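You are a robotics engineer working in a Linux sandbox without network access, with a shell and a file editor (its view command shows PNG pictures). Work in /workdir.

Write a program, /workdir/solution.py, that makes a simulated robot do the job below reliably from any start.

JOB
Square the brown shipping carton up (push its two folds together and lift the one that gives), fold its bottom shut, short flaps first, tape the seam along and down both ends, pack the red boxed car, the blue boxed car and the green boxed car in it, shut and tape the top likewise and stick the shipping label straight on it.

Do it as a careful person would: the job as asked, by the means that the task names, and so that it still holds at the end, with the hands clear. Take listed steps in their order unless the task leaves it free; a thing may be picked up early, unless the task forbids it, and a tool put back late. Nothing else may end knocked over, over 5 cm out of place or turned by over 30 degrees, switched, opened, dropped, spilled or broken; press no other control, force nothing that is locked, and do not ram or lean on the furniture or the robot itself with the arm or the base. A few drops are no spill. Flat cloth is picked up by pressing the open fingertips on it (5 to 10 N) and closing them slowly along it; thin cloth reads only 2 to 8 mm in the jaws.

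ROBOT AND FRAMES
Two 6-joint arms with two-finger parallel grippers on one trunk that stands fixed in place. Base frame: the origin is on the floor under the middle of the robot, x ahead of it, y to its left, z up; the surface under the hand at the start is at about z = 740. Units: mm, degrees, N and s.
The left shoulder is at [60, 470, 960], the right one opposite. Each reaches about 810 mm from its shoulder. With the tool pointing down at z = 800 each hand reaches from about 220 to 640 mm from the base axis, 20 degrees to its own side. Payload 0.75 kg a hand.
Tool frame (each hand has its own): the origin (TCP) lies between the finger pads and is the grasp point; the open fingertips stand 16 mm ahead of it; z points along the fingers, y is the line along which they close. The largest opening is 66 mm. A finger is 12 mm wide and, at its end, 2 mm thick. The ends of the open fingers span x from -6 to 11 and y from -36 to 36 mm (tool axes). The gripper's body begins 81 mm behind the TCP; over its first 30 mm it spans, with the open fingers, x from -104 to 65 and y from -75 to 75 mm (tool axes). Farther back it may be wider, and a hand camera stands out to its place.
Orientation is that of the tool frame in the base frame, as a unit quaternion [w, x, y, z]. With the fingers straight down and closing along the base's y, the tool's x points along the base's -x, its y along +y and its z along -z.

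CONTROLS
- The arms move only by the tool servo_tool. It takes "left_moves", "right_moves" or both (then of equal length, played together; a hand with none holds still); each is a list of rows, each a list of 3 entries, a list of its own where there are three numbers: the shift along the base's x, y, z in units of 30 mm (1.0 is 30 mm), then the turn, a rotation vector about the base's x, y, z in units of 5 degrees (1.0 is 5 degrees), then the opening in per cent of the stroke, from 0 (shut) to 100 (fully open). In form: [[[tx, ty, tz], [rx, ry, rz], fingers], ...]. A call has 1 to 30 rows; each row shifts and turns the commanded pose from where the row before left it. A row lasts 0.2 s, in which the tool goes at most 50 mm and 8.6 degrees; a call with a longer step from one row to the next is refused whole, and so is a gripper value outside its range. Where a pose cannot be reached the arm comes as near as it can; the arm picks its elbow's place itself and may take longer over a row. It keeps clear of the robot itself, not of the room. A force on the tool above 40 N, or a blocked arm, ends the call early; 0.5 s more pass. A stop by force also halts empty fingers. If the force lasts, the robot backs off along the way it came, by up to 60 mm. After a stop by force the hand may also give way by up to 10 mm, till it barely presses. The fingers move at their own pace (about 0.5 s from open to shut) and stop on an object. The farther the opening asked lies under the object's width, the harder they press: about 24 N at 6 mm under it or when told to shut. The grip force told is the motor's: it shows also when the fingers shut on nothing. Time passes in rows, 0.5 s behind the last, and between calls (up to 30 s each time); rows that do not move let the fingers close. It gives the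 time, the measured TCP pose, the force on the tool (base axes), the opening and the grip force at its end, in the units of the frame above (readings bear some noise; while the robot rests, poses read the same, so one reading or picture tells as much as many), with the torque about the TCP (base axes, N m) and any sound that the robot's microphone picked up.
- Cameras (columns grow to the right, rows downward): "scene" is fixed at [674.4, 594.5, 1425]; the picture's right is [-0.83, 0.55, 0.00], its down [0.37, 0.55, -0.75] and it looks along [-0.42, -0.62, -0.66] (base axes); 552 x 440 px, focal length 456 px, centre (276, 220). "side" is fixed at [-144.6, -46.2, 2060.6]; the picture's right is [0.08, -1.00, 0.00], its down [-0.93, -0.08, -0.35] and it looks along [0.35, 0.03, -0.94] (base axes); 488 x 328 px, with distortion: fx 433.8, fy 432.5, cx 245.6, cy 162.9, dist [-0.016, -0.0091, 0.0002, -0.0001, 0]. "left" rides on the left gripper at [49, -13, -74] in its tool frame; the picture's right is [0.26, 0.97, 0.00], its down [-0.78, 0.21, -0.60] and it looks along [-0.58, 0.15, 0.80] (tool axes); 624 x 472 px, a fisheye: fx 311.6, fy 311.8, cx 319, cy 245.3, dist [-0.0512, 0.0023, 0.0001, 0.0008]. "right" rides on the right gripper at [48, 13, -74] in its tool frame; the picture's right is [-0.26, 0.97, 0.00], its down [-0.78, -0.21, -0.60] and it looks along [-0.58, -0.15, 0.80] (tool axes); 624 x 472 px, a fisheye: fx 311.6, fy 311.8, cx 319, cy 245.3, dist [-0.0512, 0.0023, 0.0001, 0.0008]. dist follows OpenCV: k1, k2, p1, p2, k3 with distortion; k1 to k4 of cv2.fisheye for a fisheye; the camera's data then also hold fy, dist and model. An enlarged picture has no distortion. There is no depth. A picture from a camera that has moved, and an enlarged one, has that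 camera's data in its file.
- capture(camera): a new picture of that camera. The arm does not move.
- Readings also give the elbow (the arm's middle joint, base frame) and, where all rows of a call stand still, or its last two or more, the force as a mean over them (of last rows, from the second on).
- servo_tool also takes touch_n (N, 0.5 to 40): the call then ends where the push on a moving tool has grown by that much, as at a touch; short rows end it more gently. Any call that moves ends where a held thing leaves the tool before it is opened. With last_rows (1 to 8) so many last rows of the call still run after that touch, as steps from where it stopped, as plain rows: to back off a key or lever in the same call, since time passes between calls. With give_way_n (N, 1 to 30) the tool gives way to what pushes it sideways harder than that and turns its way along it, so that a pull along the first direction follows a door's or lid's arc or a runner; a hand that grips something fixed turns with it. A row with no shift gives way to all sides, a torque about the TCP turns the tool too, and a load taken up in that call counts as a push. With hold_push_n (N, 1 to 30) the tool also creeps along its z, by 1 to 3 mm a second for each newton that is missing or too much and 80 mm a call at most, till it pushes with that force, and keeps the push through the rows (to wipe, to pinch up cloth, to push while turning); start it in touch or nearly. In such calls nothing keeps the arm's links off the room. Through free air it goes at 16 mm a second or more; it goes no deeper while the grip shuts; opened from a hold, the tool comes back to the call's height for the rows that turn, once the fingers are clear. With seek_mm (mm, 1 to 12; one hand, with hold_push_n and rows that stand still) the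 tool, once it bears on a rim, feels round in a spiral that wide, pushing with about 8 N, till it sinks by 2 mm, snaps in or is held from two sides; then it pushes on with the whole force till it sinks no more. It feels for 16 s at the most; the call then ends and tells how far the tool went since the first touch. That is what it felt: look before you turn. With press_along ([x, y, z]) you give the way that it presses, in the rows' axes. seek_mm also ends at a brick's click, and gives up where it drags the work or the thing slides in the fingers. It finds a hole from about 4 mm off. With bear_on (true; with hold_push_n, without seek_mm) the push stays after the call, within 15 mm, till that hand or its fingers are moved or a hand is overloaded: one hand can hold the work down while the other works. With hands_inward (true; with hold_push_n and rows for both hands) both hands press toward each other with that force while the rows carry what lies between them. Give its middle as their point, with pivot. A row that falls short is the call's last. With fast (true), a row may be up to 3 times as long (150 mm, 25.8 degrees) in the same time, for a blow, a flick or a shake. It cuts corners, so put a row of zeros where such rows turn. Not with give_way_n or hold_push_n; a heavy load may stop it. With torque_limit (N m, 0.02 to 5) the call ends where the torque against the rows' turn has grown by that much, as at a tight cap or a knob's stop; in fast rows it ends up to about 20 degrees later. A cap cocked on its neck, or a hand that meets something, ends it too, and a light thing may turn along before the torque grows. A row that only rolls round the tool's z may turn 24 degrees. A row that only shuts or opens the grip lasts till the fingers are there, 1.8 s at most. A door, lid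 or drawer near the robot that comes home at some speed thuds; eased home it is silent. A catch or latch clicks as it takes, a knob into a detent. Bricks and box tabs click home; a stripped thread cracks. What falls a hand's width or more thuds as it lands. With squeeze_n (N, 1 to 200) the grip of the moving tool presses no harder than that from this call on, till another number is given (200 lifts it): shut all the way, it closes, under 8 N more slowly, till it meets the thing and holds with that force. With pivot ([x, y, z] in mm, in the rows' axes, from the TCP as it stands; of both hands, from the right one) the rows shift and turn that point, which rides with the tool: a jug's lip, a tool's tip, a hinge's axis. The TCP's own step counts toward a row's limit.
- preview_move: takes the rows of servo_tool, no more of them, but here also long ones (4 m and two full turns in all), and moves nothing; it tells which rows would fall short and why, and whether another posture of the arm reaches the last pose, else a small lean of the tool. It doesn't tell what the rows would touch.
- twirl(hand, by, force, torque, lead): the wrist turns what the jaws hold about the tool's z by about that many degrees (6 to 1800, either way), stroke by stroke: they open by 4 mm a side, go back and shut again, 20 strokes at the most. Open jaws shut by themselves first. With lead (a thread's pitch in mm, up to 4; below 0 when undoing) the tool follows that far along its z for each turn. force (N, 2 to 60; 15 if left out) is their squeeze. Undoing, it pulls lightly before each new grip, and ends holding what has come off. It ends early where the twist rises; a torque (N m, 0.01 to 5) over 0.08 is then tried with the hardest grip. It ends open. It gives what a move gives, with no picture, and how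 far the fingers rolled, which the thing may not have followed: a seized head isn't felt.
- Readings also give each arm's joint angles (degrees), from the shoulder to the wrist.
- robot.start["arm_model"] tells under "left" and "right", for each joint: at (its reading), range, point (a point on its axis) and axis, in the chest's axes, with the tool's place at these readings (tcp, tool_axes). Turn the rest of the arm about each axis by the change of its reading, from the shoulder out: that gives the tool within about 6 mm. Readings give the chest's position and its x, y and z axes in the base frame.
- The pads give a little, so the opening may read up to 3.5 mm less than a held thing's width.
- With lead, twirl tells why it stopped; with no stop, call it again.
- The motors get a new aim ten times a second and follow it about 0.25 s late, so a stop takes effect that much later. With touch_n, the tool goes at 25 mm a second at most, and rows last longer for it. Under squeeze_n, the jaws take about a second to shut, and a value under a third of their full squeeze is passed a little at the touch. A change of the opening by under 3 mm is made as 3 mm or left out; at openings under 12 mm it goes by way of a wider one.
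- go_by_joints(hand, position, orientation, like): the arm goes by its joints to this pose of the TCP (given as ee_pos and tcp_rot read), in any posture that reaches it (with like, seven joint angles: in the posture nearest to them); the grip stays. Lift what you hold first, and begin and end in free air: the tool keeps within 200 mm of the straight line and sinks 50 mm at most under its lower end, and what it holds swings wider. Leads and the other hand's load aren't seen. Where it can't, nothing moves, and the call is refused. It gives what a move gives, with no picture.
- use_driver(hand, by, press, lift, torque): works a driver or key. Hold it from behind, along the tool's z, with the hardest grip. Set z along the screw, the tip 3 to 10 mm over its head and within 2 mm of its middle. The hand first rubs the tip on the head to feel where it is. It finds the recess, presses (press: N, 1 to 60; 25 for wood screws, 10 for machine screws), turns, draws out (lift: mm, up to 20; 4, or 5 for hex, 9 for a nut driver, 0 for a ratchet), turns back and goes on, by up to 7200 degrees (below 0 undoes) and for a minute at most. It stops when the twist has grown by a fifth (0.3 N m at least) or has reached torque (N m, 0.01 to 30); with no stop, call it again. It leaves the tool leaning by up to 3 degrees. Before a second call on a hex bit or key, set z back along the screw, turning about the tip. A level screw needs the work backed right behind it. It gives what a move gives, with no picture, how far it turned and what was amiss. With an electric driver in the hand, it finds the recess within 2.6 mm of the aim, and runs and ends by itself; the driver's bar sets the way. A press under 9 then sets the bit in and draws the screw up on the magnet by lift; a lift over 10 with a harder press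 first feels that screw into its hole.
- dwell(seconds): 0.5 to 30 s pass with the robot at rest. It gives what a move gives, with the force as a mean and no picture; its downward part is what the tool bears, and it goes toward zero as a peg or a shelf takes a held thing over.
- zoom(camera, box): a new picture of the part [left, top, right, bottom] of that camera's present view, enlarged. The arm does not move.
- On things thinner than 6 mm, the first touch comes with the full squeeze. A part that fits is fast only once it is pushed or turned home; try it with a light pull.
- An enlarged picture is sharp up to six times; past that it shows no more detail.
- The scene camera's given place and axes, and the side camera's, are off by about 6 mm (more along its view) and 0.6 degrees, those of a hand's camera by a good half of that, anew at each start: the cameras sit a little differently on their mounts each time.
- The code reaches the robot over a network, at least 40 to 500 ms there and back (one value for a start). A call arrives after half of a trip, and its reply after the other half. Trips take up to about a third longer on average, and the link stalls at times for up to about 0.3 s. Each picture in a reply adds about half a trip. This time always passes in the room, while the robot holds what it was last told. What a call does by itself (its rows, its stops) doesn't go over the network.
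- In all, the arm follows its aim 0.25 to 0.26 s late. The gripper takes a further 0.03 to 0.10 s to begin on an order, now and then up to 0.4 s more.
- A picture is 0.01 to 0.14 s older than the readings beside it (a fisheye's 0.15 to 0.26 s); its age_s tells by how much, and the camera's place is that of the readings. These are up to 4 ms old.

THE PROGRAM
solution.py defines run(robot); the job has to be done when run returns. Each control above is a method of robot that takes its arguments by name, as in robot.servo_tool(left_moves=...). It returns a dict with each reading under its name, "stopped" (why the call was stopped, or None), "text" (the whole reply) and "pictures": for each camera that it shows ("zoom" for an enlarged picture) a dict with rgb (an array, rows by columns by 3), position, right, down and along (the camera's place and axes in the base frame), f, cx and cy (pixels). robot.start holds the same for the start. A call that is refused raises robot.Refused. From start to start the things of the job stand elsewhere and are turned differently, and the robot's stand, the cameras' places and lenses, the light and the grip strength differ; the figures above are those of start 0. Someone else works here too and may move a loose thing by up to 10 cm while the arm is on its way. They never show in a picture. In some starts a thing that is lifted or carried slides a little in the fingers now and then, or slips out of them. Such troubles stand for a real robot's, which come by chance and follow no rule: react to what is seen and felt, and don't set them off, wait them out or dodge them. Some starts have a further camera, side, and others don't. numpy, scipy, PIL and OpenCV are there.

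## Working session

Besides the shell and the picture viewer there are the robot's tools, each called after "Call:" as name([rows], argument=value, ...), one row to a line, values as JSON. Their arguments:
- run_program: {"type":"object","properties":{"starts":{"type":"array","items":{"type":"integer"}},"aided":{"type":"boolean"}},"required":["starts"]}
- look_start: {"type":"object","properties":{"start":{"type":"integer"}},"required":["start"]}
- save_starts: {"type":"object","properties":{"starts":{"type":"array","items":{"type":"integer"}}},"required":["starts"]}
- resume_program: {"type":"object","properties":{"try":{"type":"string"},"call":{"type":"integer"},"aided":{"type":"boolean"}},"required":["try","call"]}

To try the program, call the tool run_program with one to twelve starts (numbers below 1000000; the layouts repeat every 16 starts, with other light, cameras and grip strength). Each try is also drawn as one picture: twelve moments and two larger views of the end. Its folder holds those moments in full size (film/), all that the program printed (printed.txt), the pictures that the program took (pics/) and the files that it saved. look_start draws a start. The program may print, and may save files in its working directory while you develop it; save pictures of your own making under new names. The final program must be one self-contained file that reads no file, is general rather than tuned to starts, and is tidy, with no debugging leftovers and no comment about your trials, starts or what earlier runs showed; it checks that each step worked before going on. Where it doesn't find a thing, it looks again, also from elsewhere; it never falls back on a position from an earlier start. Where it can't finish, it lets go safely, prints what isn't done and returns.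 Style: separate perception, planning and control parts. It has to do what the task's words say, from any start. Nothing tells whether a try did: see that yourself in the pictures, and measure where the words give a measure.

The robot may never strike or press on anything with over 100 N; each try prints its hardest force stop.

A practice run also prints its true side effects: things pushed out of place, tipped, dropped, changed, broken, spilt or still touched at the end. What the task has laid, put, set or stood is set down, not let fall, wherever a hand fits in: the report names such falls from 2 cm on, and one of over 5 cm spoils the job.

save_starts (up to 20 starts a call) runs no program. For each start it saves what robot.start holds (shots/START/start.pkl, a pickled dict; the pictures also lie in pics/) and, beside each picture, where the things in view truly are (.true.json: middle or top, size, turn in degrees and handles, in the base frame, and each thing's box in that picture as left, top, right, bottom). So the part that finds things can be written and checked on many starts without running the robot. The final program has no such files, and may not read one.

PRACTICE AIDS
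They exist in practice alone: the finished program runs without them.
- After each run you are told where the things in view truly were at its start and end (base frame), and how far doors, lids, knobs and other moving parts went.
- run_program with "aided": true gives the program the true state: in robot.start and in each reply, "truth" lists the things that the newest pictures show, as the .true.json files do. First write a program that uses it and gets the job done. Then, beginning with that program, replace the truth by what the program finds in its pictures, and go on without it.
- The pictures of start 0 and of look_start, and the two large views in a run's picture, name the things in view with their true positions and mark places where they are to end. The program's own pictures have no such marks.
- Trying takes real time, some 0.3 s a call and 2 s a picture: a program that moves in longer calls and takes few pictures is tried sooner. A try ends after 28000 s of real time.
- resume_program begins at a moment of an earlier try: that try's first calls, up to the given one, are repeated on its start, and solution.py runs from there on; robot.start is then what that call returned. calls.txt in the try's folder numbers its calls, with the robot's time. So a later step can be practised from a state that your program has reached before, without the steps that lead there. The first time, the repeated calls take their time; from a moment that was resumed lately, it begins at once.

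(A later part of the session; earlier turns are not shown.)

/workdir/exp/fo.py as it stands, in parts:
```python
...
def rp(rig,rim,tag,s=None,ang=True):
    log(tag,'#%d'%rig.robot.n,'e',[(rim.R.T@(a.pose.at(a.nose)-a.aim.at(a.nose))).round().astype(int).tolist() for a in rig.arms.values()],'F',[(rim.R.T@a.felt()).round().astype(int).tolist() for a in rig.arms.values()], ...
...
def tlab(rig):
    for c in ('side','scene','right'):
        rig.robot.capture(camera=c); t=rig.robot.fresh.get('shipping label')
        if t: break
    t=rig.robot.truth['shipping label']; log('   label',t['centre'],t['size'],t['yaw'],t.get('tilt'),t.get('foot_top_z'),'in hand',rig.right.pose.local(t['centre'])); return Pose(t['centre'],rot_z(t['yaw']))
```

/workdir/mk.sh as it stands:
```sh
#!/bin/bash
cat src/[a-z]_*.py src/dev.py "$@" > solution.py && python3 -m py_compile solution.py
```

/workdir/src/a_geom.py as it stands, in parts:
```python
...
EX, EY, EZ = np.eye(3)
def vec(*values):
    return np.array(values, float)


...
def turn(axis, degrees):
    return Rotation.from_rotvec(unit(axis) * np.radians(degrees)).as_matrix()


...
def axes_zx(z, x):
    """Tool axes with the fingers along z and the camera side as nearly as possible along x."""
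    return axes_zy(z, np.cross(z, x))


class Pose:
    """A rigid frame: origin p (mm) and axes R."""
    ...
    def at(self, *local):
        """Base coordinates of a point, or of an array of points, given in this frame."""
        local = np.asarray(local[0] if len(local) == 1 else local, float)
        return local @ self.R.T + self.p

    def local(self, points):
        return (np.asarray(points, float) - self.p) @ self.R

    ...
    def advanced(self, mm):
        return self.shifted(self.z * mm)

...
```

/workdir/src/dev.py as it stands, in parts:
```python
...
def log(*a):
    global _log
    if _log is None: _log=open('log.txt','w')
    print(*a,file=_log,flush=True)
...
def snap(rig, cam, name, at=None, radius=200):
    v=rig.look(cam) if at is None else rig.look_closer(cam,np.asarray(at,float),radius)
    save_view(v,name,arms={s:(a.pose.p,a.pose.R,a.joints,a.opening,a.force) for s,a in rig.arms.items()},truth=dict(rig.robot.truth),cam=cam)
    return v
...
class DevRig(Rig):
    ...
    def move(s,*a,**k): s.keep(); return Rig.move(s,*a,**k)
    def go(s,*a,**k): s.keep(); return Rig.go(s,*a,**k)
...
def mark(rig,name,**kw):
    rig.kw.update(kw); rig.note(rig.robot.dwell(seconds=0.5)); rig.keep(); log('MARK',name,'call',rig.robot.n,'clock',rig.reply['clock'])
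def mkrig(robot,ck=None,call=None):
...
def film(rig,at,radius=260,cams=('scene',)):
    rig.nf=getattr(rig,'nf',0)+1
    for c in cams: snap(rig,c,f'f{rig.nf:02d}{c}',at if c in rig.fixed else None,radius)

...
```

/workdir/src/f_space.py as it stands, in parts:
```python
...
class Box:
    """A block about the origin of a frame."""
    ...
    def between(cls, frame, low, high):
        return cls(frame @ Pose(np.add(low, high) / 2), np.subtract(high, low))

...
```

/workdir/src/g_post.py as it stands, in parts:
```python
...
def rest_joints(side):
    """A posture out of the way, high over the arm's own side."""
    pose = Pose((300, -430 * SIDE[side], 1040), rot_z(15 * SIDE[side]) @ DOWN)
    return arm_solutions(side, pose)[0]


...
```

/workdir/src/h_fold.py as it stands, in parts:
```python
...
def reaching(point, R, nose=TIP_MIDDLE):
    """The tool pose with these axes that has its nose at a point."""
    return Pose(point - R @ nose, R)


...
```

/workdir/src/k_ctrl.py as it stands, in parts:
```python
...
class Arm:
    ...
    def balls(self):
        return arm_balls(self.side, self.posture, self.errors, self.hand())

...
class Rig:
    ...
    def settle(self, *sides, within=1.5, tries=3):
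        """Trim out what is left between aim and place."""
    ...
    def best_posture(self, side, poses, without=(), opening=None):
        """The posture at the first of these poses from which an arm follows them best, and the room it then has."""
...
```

View /workdir/m.png

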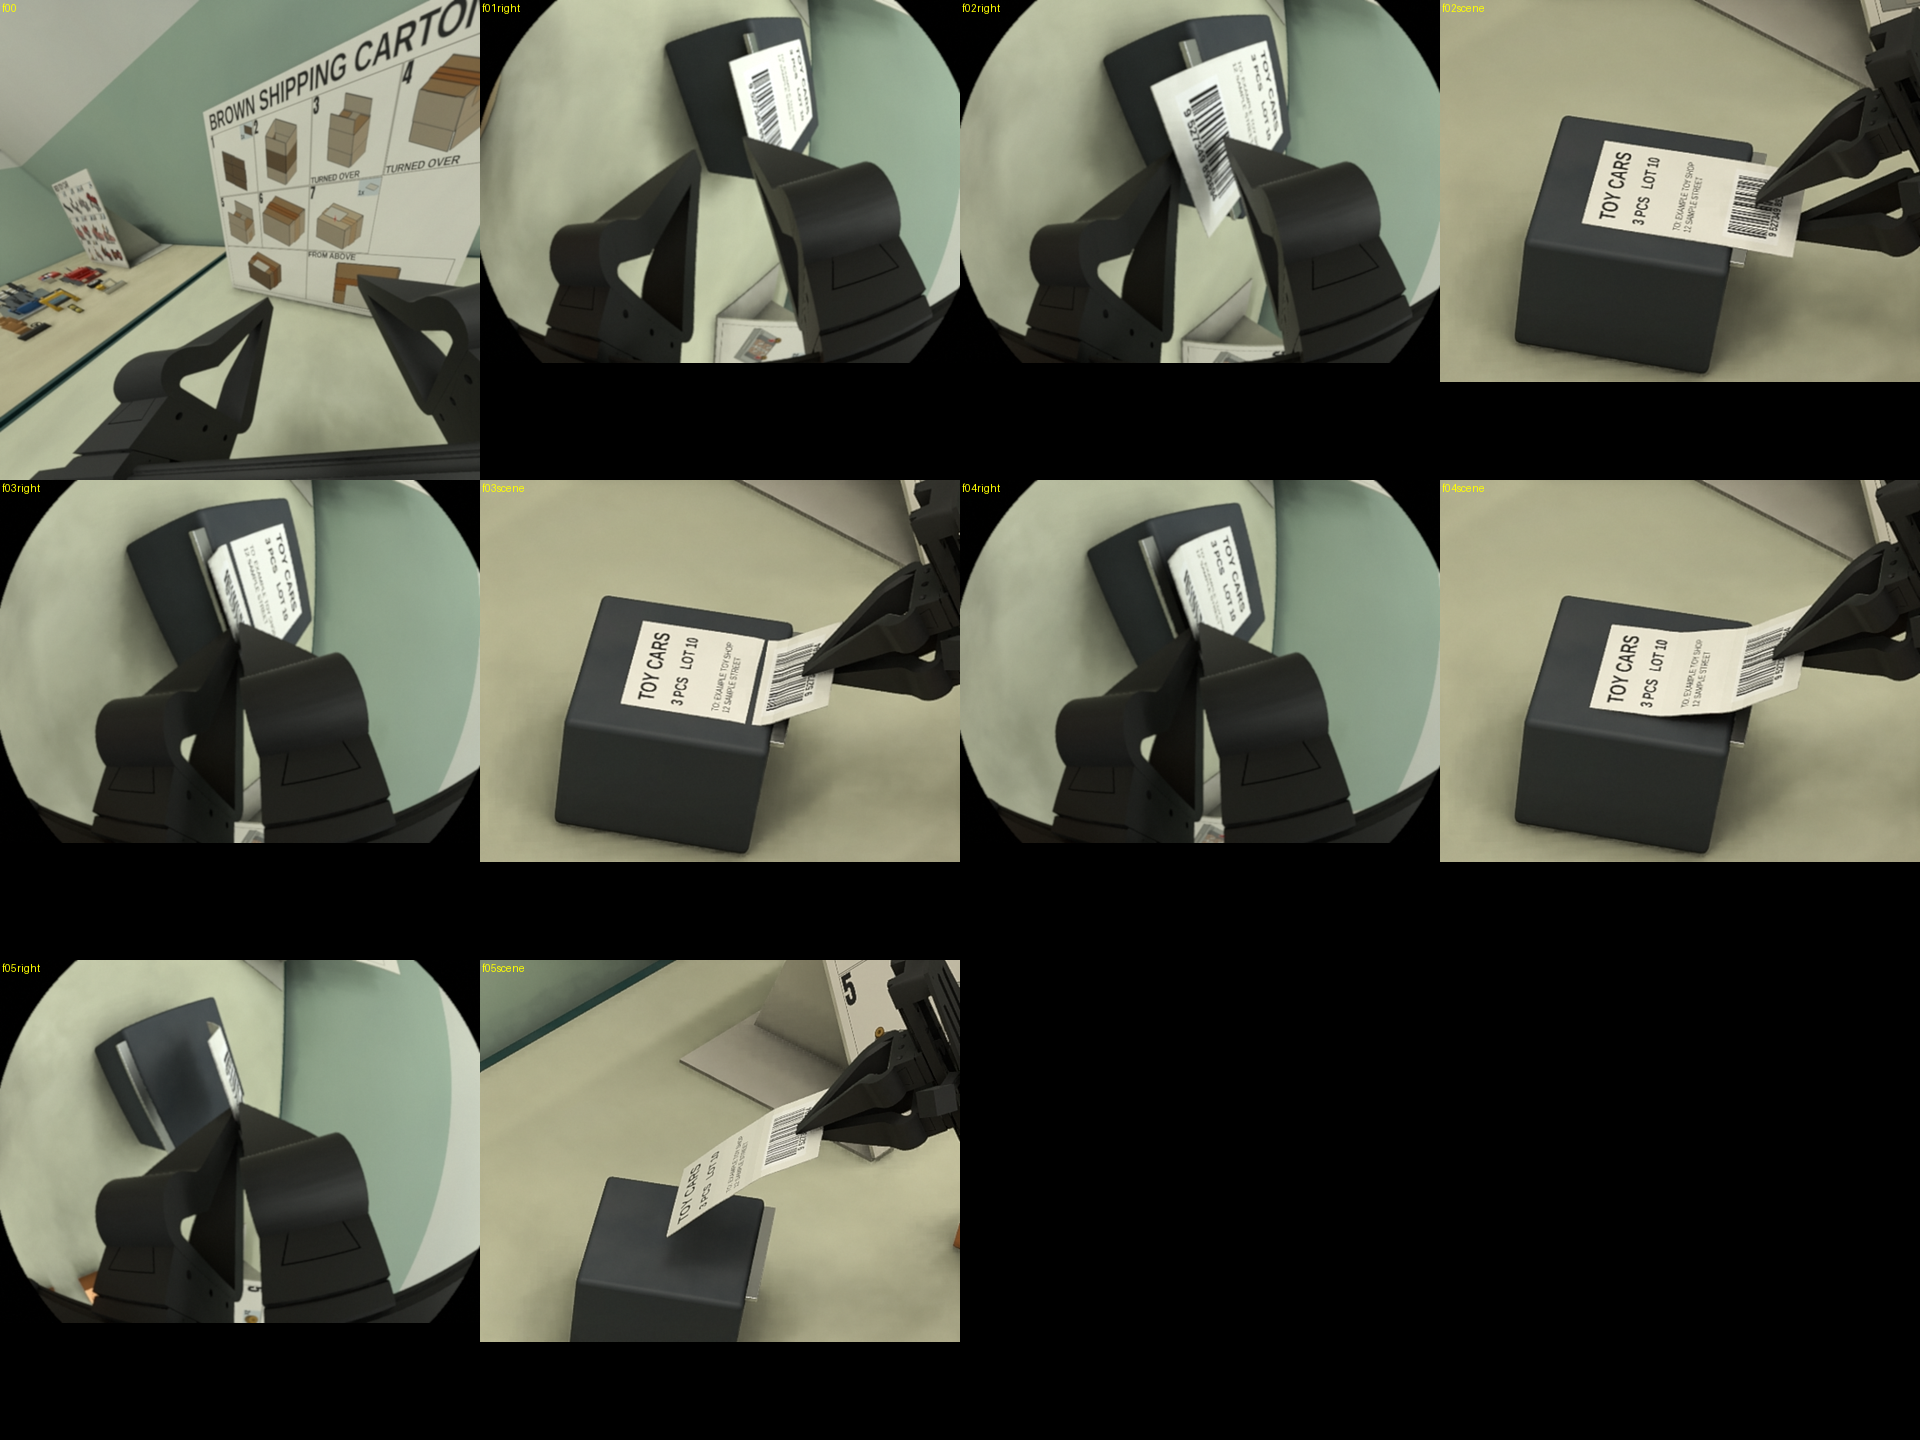

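```bash
cd /workdir && cat > exp/e54.py <<'EOF'
def run(robot):
    rig=mkrig(robot,'078_start1',662); L,R=rig.left,rig.right; rim=rig.kw['rim']; cam=np.sign(rig.kw['P'].x@rig.kw['Lb'].x)
    S=rim@Pose((0,-12,2.2))
    def hold(y,z,pitch): return reaching(S.at(0,y,z),axes_zx(turn(S.x,-pitch)@S.y,cam*S.x))
    press=lambda y,z: reaching(S.at(0,y,z),axes_zx(turn(S.x,-25)@-EZ,S.y))
    y0=57-100*np.cos(np.radians(48)); R.burden=Box.between(Pose(),(-35,-28,17),(41,2,115)).balls()
    q,sc=rig.best_posture('right',[hold(y0,110,33),hold(-43,5,30)],('carton',),0); log('plan',q,sc); rig.go('right',q,rest=2,pace=.6); rig.settle('right'); R.burden=R.burden[:0]
    log(S.local(tlab(rig).p)); film(rig,rim.p,130,('right','scene')); snap(rig,'side','f00',vec(800,0,810),110)
    for y,z in ((y0,76),(-27,55),(-37,35),(-41,20)):
        s=rig.move({'right':hold(y,z,31)},speed=30,rest=2); rp(rig,rim,f'lay{z}',s,False); log(S.local(tlab(rig).p)); film(rig,rim.p,130,('scene',))
    q,sc=rig.best_posture('left',[press(40,50),press(40,0)],('carton',),50); log('plan',q,sc); rig.go('left',q,grip=50,rest=2); rig.settle('left'); mark(rig,'laid',S=S,cam=cam)
    s=rig.move({'left':press(40,0)},speed=40,rest=1); s=rig.move(pushes={'left':-6*EZ},rest=1); rp(rig,rim,'press',s,False); film(rig,rim.p,130,('left',))
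    s=rig.move({'left':press(5,0)},speed=30,rest=1); rp(rig,rim,'wipe',s,False); log(S.local(tlab(rig).p))
    s=rig.move({'right':hold(-42,12,31)},grips={'right':14},speed=30,rest=2); rp(rig,rim,'open',s,False); film(rig,rim.p,130,('right','scene'))
    s=rig.move({'right':hold(-85,12,31)},speed=25,rest=2); rp(rig,rim,'back',s,False); film(rig,rim.p,130,('right','scene')); log(S.local(tlab(rig).p))
    rig.move({'right':R.aim.advanced(-60)}); s=rig.move({'left':press(-50,0)},speed=30,rest=2); rp(rig,rim,'wipe',s,False)
    rig.move({'left':press(-50,60)},pushes={'left':0*EZ}); rig.go('left',rest_joints('left')); log(S.local(tlab(rig).p)); film(rig,rim.p,130,('right','scene')); mark(rig,'label')
EOF
./mk.sh exp/sq.py exp/fo.py exp/e54.py; python3 dry.py | cut -c1-120
```

```text
plan [ 50.4   9.7 114.9 -91.4 -11.7 167. ] -3.4061128590119623
  swing right [ 21.  12. 110.  -1.  10.  70.] [ 47.  10. 114. -81.  -9. 156.]
plan [ 45.8  46.1  49.6  22.4  78.  -74.8] 27.298451528383673
  WARN t=33 left [ 54.  60.  20.  21.  88. -61.] arm 78
dry ok 37 s
```

```bash
cd /workdir; ls; ls src exp runs | head -150; wc -l src/*.py; cat exp/e54.py
```

```text
H.pkl
__pycache__
cal1.py
cal2.py
cal3.py
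dry.py
exp
fr.py
fr2.py
fr3.py
lay.py
m.png
m2.png
mk.sh
mont.py
pics
runs
shots
show.sh
solution.py
src
start0
t1.py
t2.py
t3.py
t4.py
t5.py
tl.py
exp:
e1.py
e10.py
e11.py
e12.py
e13.py
e14.py
e15.py
e16.py
e17.py
e18.py
e19.py
e2.py
e20.py
e21.py
e22.py
e23.py
e24.py
e25.py
e26.py
e27.py
e28.py
e29.py
e3.py
e30.py
e31.py
e32.py
e33.py
e34.py
e35.py
e36.py
e37.py
e38.py
e39.py
e4.py
e40.py
e41.py
e42.py
e43.py
e44.py
e45.py
e46.py
e47.py
e48.py
e49.py
e5.py
e50.py
e51.py
e52.py
e53.py
e54.py
e6.py
e7.py
e8.py
e9.py
fo.py
p1.py
sq.py

runs:
002_start0
003_start0
004_start2
005_start2
006_start8
006_start9
007_start4
008_start4
009_start4
010_start4
011_start4
012_start4
013_start4
014_start4
015_start4
016_start4
017_start4
018_start4
019_start4
020_start4
021_start4
022_start4
023_start1
024_start1
025_start1
026_start1
027_start1
028_start1
029_start1
030_start1
031_start1
032_start1
033_start1
034_start1
035_start1
036_start1
037_start1
038_start1
039_start1
040_start1
041_start1
042_start1
043_start1
044_start1
045_start1
046_start1
047_start1
048_start1
049_start1
050_start1
051_start1
052_start1
053_start1
054_start1
055_start1
056_start1
057_start1
058_start1
059_start1
060_start1
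061_start1
062_start1
063_start1
064_start1
065_start1
066_start1
067_start1
068_start1
069_start1
070_start1
071_start1
072_start1
073_start1
074_start1
075_start1
076_start1
077_start1
078_start1

src:
a_geom.py
b_cam.py
c_perc.py
dev.py
f_space.py
g_post.py
h_fold.py
i_turn.py
j_pack.py
k_ctrl.py
  235 src/a_geom.py
   65 src/b_cam.py
  194 src/c_perc.py
  145 src/dev.py
  137 src/f_space.py
   46 src/g_post.py
   40 src/h_fold.py
   65 src/i_turn.py
   33 src/j_pack.py
  271 src/k_ctrl.py
   37 src/p_job.py
 1268 total
def run(robot):
    rig=mkrig(robot,'078_start1',662); L,R=rig.left,rig.right; rim=rig.kw['rim']; cam=np.sign(rig.kw['P'].x@rig.kw['Lb'].x)
    S=rim@Pose((0,-12,2.2))
    def hold(y,z,pitch): return reaching(S.at(0,y,z),axes_zx(turn(S.x,-pitch)@S.y,cam*S.x))
    press=lambda y,z: reaching(S.at(0,y,z),axes_zx(turn(S.x,-25)@-EZ,S.y))
    y0=57-100*np.cos(np.radians(48)); R.burden=Box.between(Pose(),(-35,-28,17),(41,2,115)).balls()
    q,sc=rig.best_posture('right',[hold(y0,110,33),hold(-43,5,30)],('carton',),0); log('plan',q,sc); rig.go('right',q,rest=2,pace=.6); rig.settle('right'); R.burden=R.burden[:0]
    log(S.local(tlab(rig).p)); film(rig,rim.p,130,('right','scene')); snap(rig,'side','f00',vec(800,0,810),110)
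    for y,z in ((y0,76),(-27,55),(-37,35),(-41,20)):
        s=rig.move({'right':hold(y,z,31)},speed=30,rest=2); rp(rig,rim,f'lay{z}',s,False); log(S.local(tlab(rig).p)); film(rig,rim.p,130,('scene',))
    q,sc=rig.best_posture('left',[press(40,50),press(40,0)],('carton',),50); log('plan',q,sc); rig.go('left',q,grip=50,rest=2); rig.settle('left'); mark(rig,'laid',S=S,cam=cam)
    s=rig.move({'left':press(40,0)},speed=40,rest=1); s=rig.move(pushes={'left':-6*EZ},rest=1); rp(rig,rim,'press',s,False); film(rig,rim.p,130,('left',))
    s=rig.move({'left':press(5,0)},speed=30,rest=1); rp(rig,rim,'wipe',s,False); log(S.local(tlab(rig).p))
    s=rig.move({'right':hold(-42,12,31)},grips={'right':14},speed=30,rest=2); rp(rig,rim,'open',s,False); film(rig,rim.p,130,('right','scene'))
    s=rig.move({'right':hold(-85,12,31)},speed=25,rest=2); rp(rig,rim,'back',s,False); film(rig,rim.p,130,('right','scene')); log(S.local(tlab(rig).p))
    rig.move({'right':R.aim.advanced(-60)}); s=rig.move({'left':press(-50,0)},speed=30,rest=2); rp(rig,rim,'wipe',s,False)
    rig.move({'left':press(-50,60)},pushes={'left':0*EZ}); rig.go('left',rest_joints('left')); log(S.local(tlab(rig).p)); film(rig,rim.p,130,('right','scene')); mark(rig,'label')
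```

```bash
cd /workdir; cat src/a_geom.py src/b_cam.py src/f_space.py
```

```text
import numpy as np
import cv2
from scipy.spatial.transform import Rotation
from scipy.optimize import least_squares
from scipy.spatial.distance import cdist
from scipy import ndimage

# ---------------------------------------------------------------- geometry

EX, EY, EZ = np.eye(3)


def vec(*values):
    return np.array(values, float)


def unit(v):
    v = np.asarray(v, float)
    return v / np.linalg.norm(v)


def turn(axis, degrees):
    return Rotation.from_rotvec(unit(axis) * np.radians(degrees)).as_matrix()


def from_rotvec(degrees):
    return Rotation.from_rotvec(np.radians(degrees)).as_matrix()


def to_rotvec(R):
    return np.degrees(Rotation.from_matrix(R).as_rotvec())


def from_quat(q):
    return Rotation.from_quat([q[1], q[2], q[3], q[0]]).as_matrix()


def to_quat(R):
    x, y, z, w = Rotation.from_matrix(R).as_quat()
    return [float(w), float(x), float(y), float(z)]


def wrap(degrees, period=360.0):
    return (degrees + period / 2) % period - period / 2


def heading(degrees):
    a = np.radians(degrees)
    return vec(np.cos(a), np.sin(a), 0.0)


def yaw_of(v):
    return float(np.degrees(np.arctan2(v[1], v[0])))


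def axes_zy(z, y):
    """Tool axes with the fingers along z, closing as nearly as possible along y."""
    z = unit(z)
    x = unit(np.cross(y, z))
    return np.column_stack([x, np.cross(z, x), z])


def axes_zx(z, x):
    """Tool axes with the fingers along z and the camera side as nearly as possible along x."""
    return axes_zy(z, np.cross(z, x))


class Pose:
    """A rigid frame: origin p (mm) and axes R."""

    def __init__(self, p=(0, 0, 0), R=None):
        self.p = np.array(p, float)
        self.R = np.eye(3) if R is None else np.array(R, float)

    def __matmul__(self, other):
        return Pose(self.p + self.R @ other.p, self.R @ other.R)

    def inv(self):
        return Pose(-self.R.T @ self.p, self.R.T)

    def at(self, *local):
        """Base coordinates of a point, or of an array of points, given in this frame."""
        local = np.asarray(local[0] if len(local) == 1 else local, float)
        return local @ self.R.T + self.p

    def local(self, points):
        return (np.asarray(points, float) - self.p) @ self.R

    def shifted(self, *by):
        return Pose(self.p + np.asarray(by[0] if len(by) == 1 else by, float), self.R)

    def advanced(self, mm):
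        return self.shifted(self.z * mm)

    def turned(self, axis, degrees, about=None):
        about = self.p if about is None else np.asarray(about, float)
        R = turn(axis, degrees)
        return Pose(about + R @ (self.p - about), R @ self.R)

    def toward(self, other, share):
        return Pose(self.p + share * (other.p - self.p),
                    from_rotvec(share * to_rotvec(other.R @ self.R.T)) @ self.R)

    def gap(self, other):
        """Distance (mm) and angle (degrees) to another pose."""
        return (float(np.linalg.norm(other.p - self.p)),
                float(np.linalg.norm(to_rotvec(other.R @ self.R.T))))

    x = property(lambda self: self.R[:, 0])
    y = property(lambda self: self.R[:, 1])
    z = property(lambda self: self.R[:, 2])


# ---------------------------------------------------------------- arm kinematics

SIDES = ("left", "right")
SIDE = {"left": -1.0, "right": 1.0}
UPPER_ARM, UPPER_BEND, FOREARM, HAND = 305.9, 11.31, 300.0, 199.7
FINGERTIP = vec(3, 0, 17)
WRIST_BENT = 9.0
JOINT_LOW = vec(-175, -104, 2, -175, -105, -175)
JOINT_HIGH = vec(175, 70, 178, 175, 126, 175)


def shoulder(side):
    return vec(60, -470 * SIDE[side], 960)


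def rot_y(degrees):
    c, s = np.cos(np.radians(degrees)), np.sin(np.radians(degrees))
    return np.array([[c, 0, s], [0, 1, 0], [-s, 0, c]])


def rot_z(degrees):
    c, s = np.cos(np.radians(degrees)), np.sin(np.radians(degrees))
    return np.array([[c, -s, 0], [s, c, 0], [0, 0, 1]])


def arm_chain(side, q):
    """Elbow, wrist and tool pose for six joint angles."""
    s = SIDE[side]
    base = rot_z(s * q[0])
    elbow = shoulder(side) + base @ rot_y(q[1] + UPPER_BEND)[:, 2] * UPPER_ARM
    fore = base @ rot_y(q[1] + q[2])
    wrist = elbow + fore[:, 2] * FOREARM
    R = fore @ rot_z(s * q[3]) @ rot_y(q[4]) @ rot_z(s * q[5])
    return elbow, wrist, Pose(wrist + R[:, 2] * HAND, R)


def arm_solutions(side, pose):
    """Both wrist postures that give a tool pose, joint limits aside; none beyond the reach."""
    s = SIDE[side]
    w = pose.p - pose.z * HAND - shoulder(side)
    reach = np.linalg.norm(w)
    cos_bend = (reach ** 2 - UPPER_ARM ** 2 - FOREARM ** 2) / (2 * UPPER_ARM * FOREARM)
    if abs(cos_bend) >= 1:
        return []
    bend = np.arccos(cos_bend)
    lean = np.arctan2(np.hypot(w[0], w[1]), w[2]) - np.arctan2(
        FOREARM * np.sin(bend), UPPER_ARM + FOREARM * np.cos(bend))
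    q0, q1, q2 = yaw_of(w), np.degrees(lean) - UPPER_BEND, np.degrees(bend) + UPPER_BEND
    M = (rot_z(q0) @ rot_y(q1 + q2)).T @ pose.R
    q4 = np.degrees(np.arccos(np.clip(M[2, 2], -1, 1)))
    q3 = np.degrees(np.arctan2(M[1, 2], M[0, 2]))
    q5 = np.degrees(np.arctan2(M[2, 1], -M[2, 0]))
    return [vec(s * q0, q1, q2, s * q3, q4, s * q5),
            vec(s * q0, q1, q2, wrap(s * q3 + 180), -q4, wrap(s * q5 + 180))]


def joint_axes(side, q):
    """Each joint's axis and a point on it; also the tool's pose."""
    elbow, wrist, tool = arm_chain(side, q)
    s, root = SIDE[side], shoulder(side)
    base = rot_z(s * q[0])
    fore = base @ rot_y(q[1] + q[2])
    axes = np.array([s * EZ, base[:, 1], base[:, 1], s * fore[:, 2], fore @ rot_z(s * q[3])[:, 1], s * tool.z])
    return axes, np.array([root, root, elbow, wrist, wrist, wrist]), tool


def levers(side, q, point):
    """Torque on each joint (N m) for each newton along x, y and z at a point of the tool."""
    axes, pivots, tool = joint_axes(side, q)
    return np.cross(axes, tool.at(point) - pivots) / 1000


def own_weight(side, q):
    """What the arm's weight puts on each joint (N m)."""
    axes, pivots, tool = joint_axes(side, q)
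    root, elbow, wrist = pivots[1:4]
    masses = [(0.8, root + 0.7 * (elbow - root), 1), (0.75, elbow + 0.6 * (wrist - elbow), 2),
              (0.75, tool.at(-8, 0, -115), 5)]
    return sum(np.cross(axes, centre - pivots)[:, 2] * -9.81 * kg * (np.arange(6) <= last)
               for kg, centre, last in masses) / 1000


def joint_margin(q):
    return float(min((q - JOINT_LOW).min(), (JOINT_HIGH - q).min()))


def nearest_joints(side, pose, joints):
    solutions = arm_solutions(side, pose)
    if not solutions:
        return None
    return min(solutions, key=lambda q: np.abs(wrap(q - joints)).sum())


def nudge(values):
    """A small rigid motion from three shifts (mm) and three turns (degrees)."""
    return Pose(values[:3], from_rotvec(values[3:6]))


class ArmErrors:
    """How an arm truly differs from its readings: joint zeros, camera mount and foot."""

    SPREAD = vec(1.5, .5, .5, 2, 3, 2.5, 3, 3, 3, .35, .35, .35, 3, 3, 2, .25, .25)

    def __init__(self, side, values=None):
        self.side = side
        self.values = np.zeros(len(self.SPREAD)) if values is None else np.array(values)
        self.zeros = self.values[:6]
        self.mount = nudge(self.values[6:12])
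        foot = Pose(shoulder(side))
        self.foot = foot @ nudge(np.append(self.values[12:], 0.0)) @ foot.inv()

    def tool(self, joints):
        """The true tool pose at these joint readings."""
        return self.foot @ arm_chain(self.side, joints + self.zeros)[2]

    def solutions(self, pose):
        """The joint readings at which the tool truly has this pose."""
        return [wrap(q - self.zeros) for q in arm_solutions(self.side, self.foot.inv() @ pose)]

    def joints(self, pose, near):
        solutions = self.solutions(pose)
        return min(solutions, key=lambda q: np.abs(wrap(q - near)).sum()) if solutions else None


# ---------------------------------------------------------------- camera model

class View:
    """A picture with the model of the camera that took it."""

    def __init__(self, picture):
        self.rgb = np.ascontiguousarray(picture["rgb"])
        R = np.column_stack([picture["right"], picture["down"], picture["along"]])
        self.pose = Pose(picture["position"], Rotation.from_matrix(R).as_matrix())
        self.f = vec(picture["f"], picture.get("fy", picture["f"]))
        self.c = vec(picture["cx"], picture["cy"])
        self.fisheye = picture.get("model") == "fisheye"
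        self.dist = np.array(picture.get("dist", np.zeros(5)), float)
        self.size = vec(self.rgb.shape[1], self.rgb.shape[0])

    def _fisheye_radius(self, angle):
        k, a2 = self.dist, angle * angle
        return angle * (1 + a2 * (k[0] + a2 * (k[1] + a2 * (k[2] + a2 * k[3]))))

    def _radial_gain(self, r2):
        return 1 + r2 * (self.dist[0] + r2 * self.dist[1])

    def pixels(self, points, pose=None):
        """Where points of the base frame show, as array indices (column, row)."""
        q = (pose or self.pose).local(points)
        if self.fisheye:
            r = np.maximum(np.hypot(q[..., 0], q[..., 1]), 1e-9)
            xy = q[..., :2] * (self._fisheye_radius(np.arctan2(r, q[..., 2])) / r)[..., None]
        else:
            xy = q[..., :2] / np.maximum(q[..., 2:], 1e-3)
            xy = xy * self._radial_gain(np.minimum((xy ** 2).sum(-1, keepdims=True), 2.0))
        return xy * self.f + self.c - 0.5

    def rays(self, pixels, pose=None):
        """Unit directions, in the base frame, along which pixels look."""
        xy = (np.asarray(pixels, float) + 0.5 - self.c) / self.f
        if self.fisheye:
            r = np.maximum(np.linalg.norm(xy, axis=-1, keepdims=True), 1e-9)
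            angle = r.copy()
            for _ in range(8):
                angle = angle + r - self._fisheye_radius(angle)
            d = np.concatenate([xy / r * np.sin(angle), np.cos(angle)], -1)
        else:
            ideal = xy
            for _ in range(5):
                ideal = xy / self._radial_gain((ideal ** 2).sum(-1, keepdims=True))
            d = np.concatenate([ideal, np.ones_like(xy[..., :1])], -1)
            d /= np.linalg.norm(d, axis=-1, keepdims=True)
        return d @ (pose or self.pose).R.T

    def on_plane(self, pixels, height):
        d = self.rays(pixels)
        return self.pose.p + d * ((height - self.pose.p[2]) / d[..., 2:])

    def inside(self, pixels, margin=2):
        return np.all((pixels >= margin) & (pixels <= self.size - 1 - margin), axis=-1)


def hand_camera(side):
    """A hand camera's nominal pose in its tool's frame."""
    s = SIDE[side]
    R = np.column_stack([(-0.26 * s, 0.97, 0), (-0.78, -0.21 * s, -0.6), (-0.58, -0.15 * s, 0.8)])
    return Pose((48.5, 13 * s, -74), Rotation.from_matrix(R).as_matrix())


# ---------------------------------------------------------------- planning: room and routes

class Box:
    """A block about the origin of a frame."""

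    def __init__(self, frame, size):
        self.frame, self.half = frame, np.asarray(size, float) / 2

    @classmethod
    def between(cls, frame, low, high):
        return cls(frame @ Pose(np.add(low, high) / 2), np.subtract(high, low))

    def balls(self, spacing=22.0):
        """Balls (x, y, z, radius) that fill the block."""
        radius = min(self.half.min(), spacing * 0.7)
        axes = [np.linspace(-h, h, int(np.ceil(2 * h / spacing)) + 1) for h in self.half - radius]
        points = self.frame.at(np.stack(np.meshgrid(*axes), -1).reshape(-1, 3))
        return np.column_stack([points, np.full(len(points), radius)])


FIXTURES = {"table": Box.between(Pose(), (150, -1500, 600), (1500, 1500, TABLE)),
            "robot": Box.between(Pose(), (-400, -700, 700), (172, 700, 846))}


def hand_balls(side, opening):
    """Balls (x, y, z, radius) that make up a hand, in its tool's frame."""
    finger = [(0, 1.2, 15.5, 1.5), (7, 1.2, 15.5, 1.5), (-1, 3, 8, 3.3), (7, 3, 8, 3.3), (-4, 6, -3, 6), (7, 6, -3, 6),
              (-7, 10, -17, 9), (7, 10, -17, 9), (-10, 15, -34, 12), (9, 15, -34, 12), (-15, 18, -56, 13),
              (16, 18, -56, 13)]
    balls = [(x, s * (opening / 2 + y), z, r) for x, y, z, r in finger for s in (-1, 1)]
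    balls += [(x, y, -86, 18) for x in (-15, 8) for y in np.linspace(-60, 60, 7)]
    balls += [(-52, 0, -110, 20), (-72, 0, -100, 24), (-84, 0, -108, 24), (28, 10 * SIDE[side], -84, 10),
              (48.5, 13 * SIDE[side], -74, 14)]
    return np.array(balls + [(0, 0, z, 35) for z in (-120, -147, -174, -198)], float)


def placed(pose, balls):
    return np.column_stack([pose.at(balls[:, :3]), balls[:, 3]])


def arm_balls(side, joints, errors, hand):
    """Balls that make up an arm with its hand, in the base frame."""
    elbow, wrist, tool = arm_chain(side, joints + errors.zeros)
    links = np.concatenate([np.linspace(wrist, elbow, 9)[1:], np.linspace(elbow, shoulder(side), 6)[1:3]])
    return np.concatenate([placed(tool, hand), np.column_stack([links, np.full(len(links), 36.0)])])


class Room:
    """What one arm has to keep clear of: blocks, and the balls of the other arm."""

    def __init__(self, side, errors, hand, boxes, balls=None):
        self.side, self.errors, self.hand, self.balls = side, errors, hand, balls
        self.names = list(boxes)
        self.axes = np.array([box.frame.R for box in boxes.values()])
        self.middles = np.array([box.frame.p for box in boxes.values()])[:, None]
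        self.halves = np.array([box.half for box in boxes.values()])[:, None]

    def gaps(self, joints):
        """The least distance to each block and, last, to the other arm."""
        own = arm_balls(self.side, joints, self.errors, self.hand)
        beyond = np.abs((own[:, :3] - self.middles) @ self.axes) - self.halves
        outside = np.sqrt((np.maximum(beyond, 0) ** 2).sum(-1)) + np.minimum(beyond.max(-1), 0)
        other = np.inf
        if self.balls is not None:
            other = (cdist(own[:, :3], self.balls[:, :3]) - own[:, 3:] - self.balls[:, 3]).min()
        return np.append((outside - own[:, 3]).min(1), other)

    def follow(self, poses, joints):
        """The postures along a row of tool poses; None where a joint's end or the straight wrist is met."""
        postures = []
        for pose in poses:
            following = self.errors.joints(pose, joints)
            if (following is None or joint_margin(following) < 3 or following[2] < 22 or abs(following[4]) < WRIST_BENT
                    or np.abs(following - joints).max() > 45):
                return None
            postures.append(following)
            joints = following
        return postures

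    def route(self, start, goal, margin=28.0):
        """Postures that lead from start to goal, as far from all things as margin or the two ends; else None."""
        ends = [(q, self.gaps(q)) for q in (start, goal)]
        reach = vec(9, 9, 7, 4, 4.5, 2.5)

        def free(q):
            needed = np.min([np.maximum(gaps - 1.5, -8) + 0.2 * max(0, np.linalg.norm((q - end) * reach) - 25)
                             for end, gaps in ends], axis=0)
            return q[2] > 21 and (self.gaps(q) >= np.minimum(margin, needed)).all()

        def joined(a, b):
            count = int(np.linalg.norm((b - a) * reach) / 20) + 2
            shares = np.linspace(0, 1, count)[1:]
            return all(free(a + share * (b - a)) for share in np.append(shares[count // 2::4], shares))

        def raised(q, height):
            return self.errors.joints(self.errors.tool(q).shifted(0, 0, height), q)

        for height in (0, 60, 140):
            path = [start] + [raised(q, height) for q in (start, goal) if height] + [goal]
            if all(q is not None and joint_margin(q) > 2 for q in path[1:-1]) and all(map(joined, path, path[1:])):
                return self.shortened(path, joined)
        return self.shortened(self.searched(start, goal, joined, reach), joined)

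    def searched(self, start, goal, joined, reach):
        """Grow a tree of postures from either end till they meet."""
        chance = np.random.default_rng(1)
        low = np.maximum(np.minimum(start, goal) - vec(35, 45, 45, 60, 50, 50), JOINT_LOW + vec(3, 3, 22, 3, 3, 3))
        high = np.minimum(np.maximum(start, goal) + vec(20, 15, 30, 60, 50, 50), JOINT_HIGH - vec(3, 3, 30, 3, 3, 3))
        trees = [[[start]], [[goal]]]

        def nearest(tree, q):
            return tree[int(np.linalg.norm((np.array([branch[-1] for branch in tree]) - q) * reach, axis=1).argmin())]

        for attempt in range(2500):
            grown, other = trees[attempt % 2], trees[1 - attempt % 2]
            toward = chance.uniform(low, high)
            branch = nearest(grown, toward)
            step = toward - branch[-1]
            q = branch[-1] + step * min(1, chance.uniform(40, 260) / np.linalg.norm(step * reach))
            if joined(branch[-1], q):
                grown.append(branch + [q])
                meeting = nearest(other, q)
                if joined(q, meeting[-1]):
                    return (grown[-1] + meeting[::-1])[::-1 if attempt % 2 else 1]
        return None

    @staticmethod
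    def shortened(path, joined):
        if path is None:
            return None
        at, kept = 0, []
        while at < len(path) - 1:
            at = next((k for k in range(len(path) - 1, at + 1, -1) if joined(path[at], path[k])), at + 1)
            kept.append(path[at])
        return kept
```

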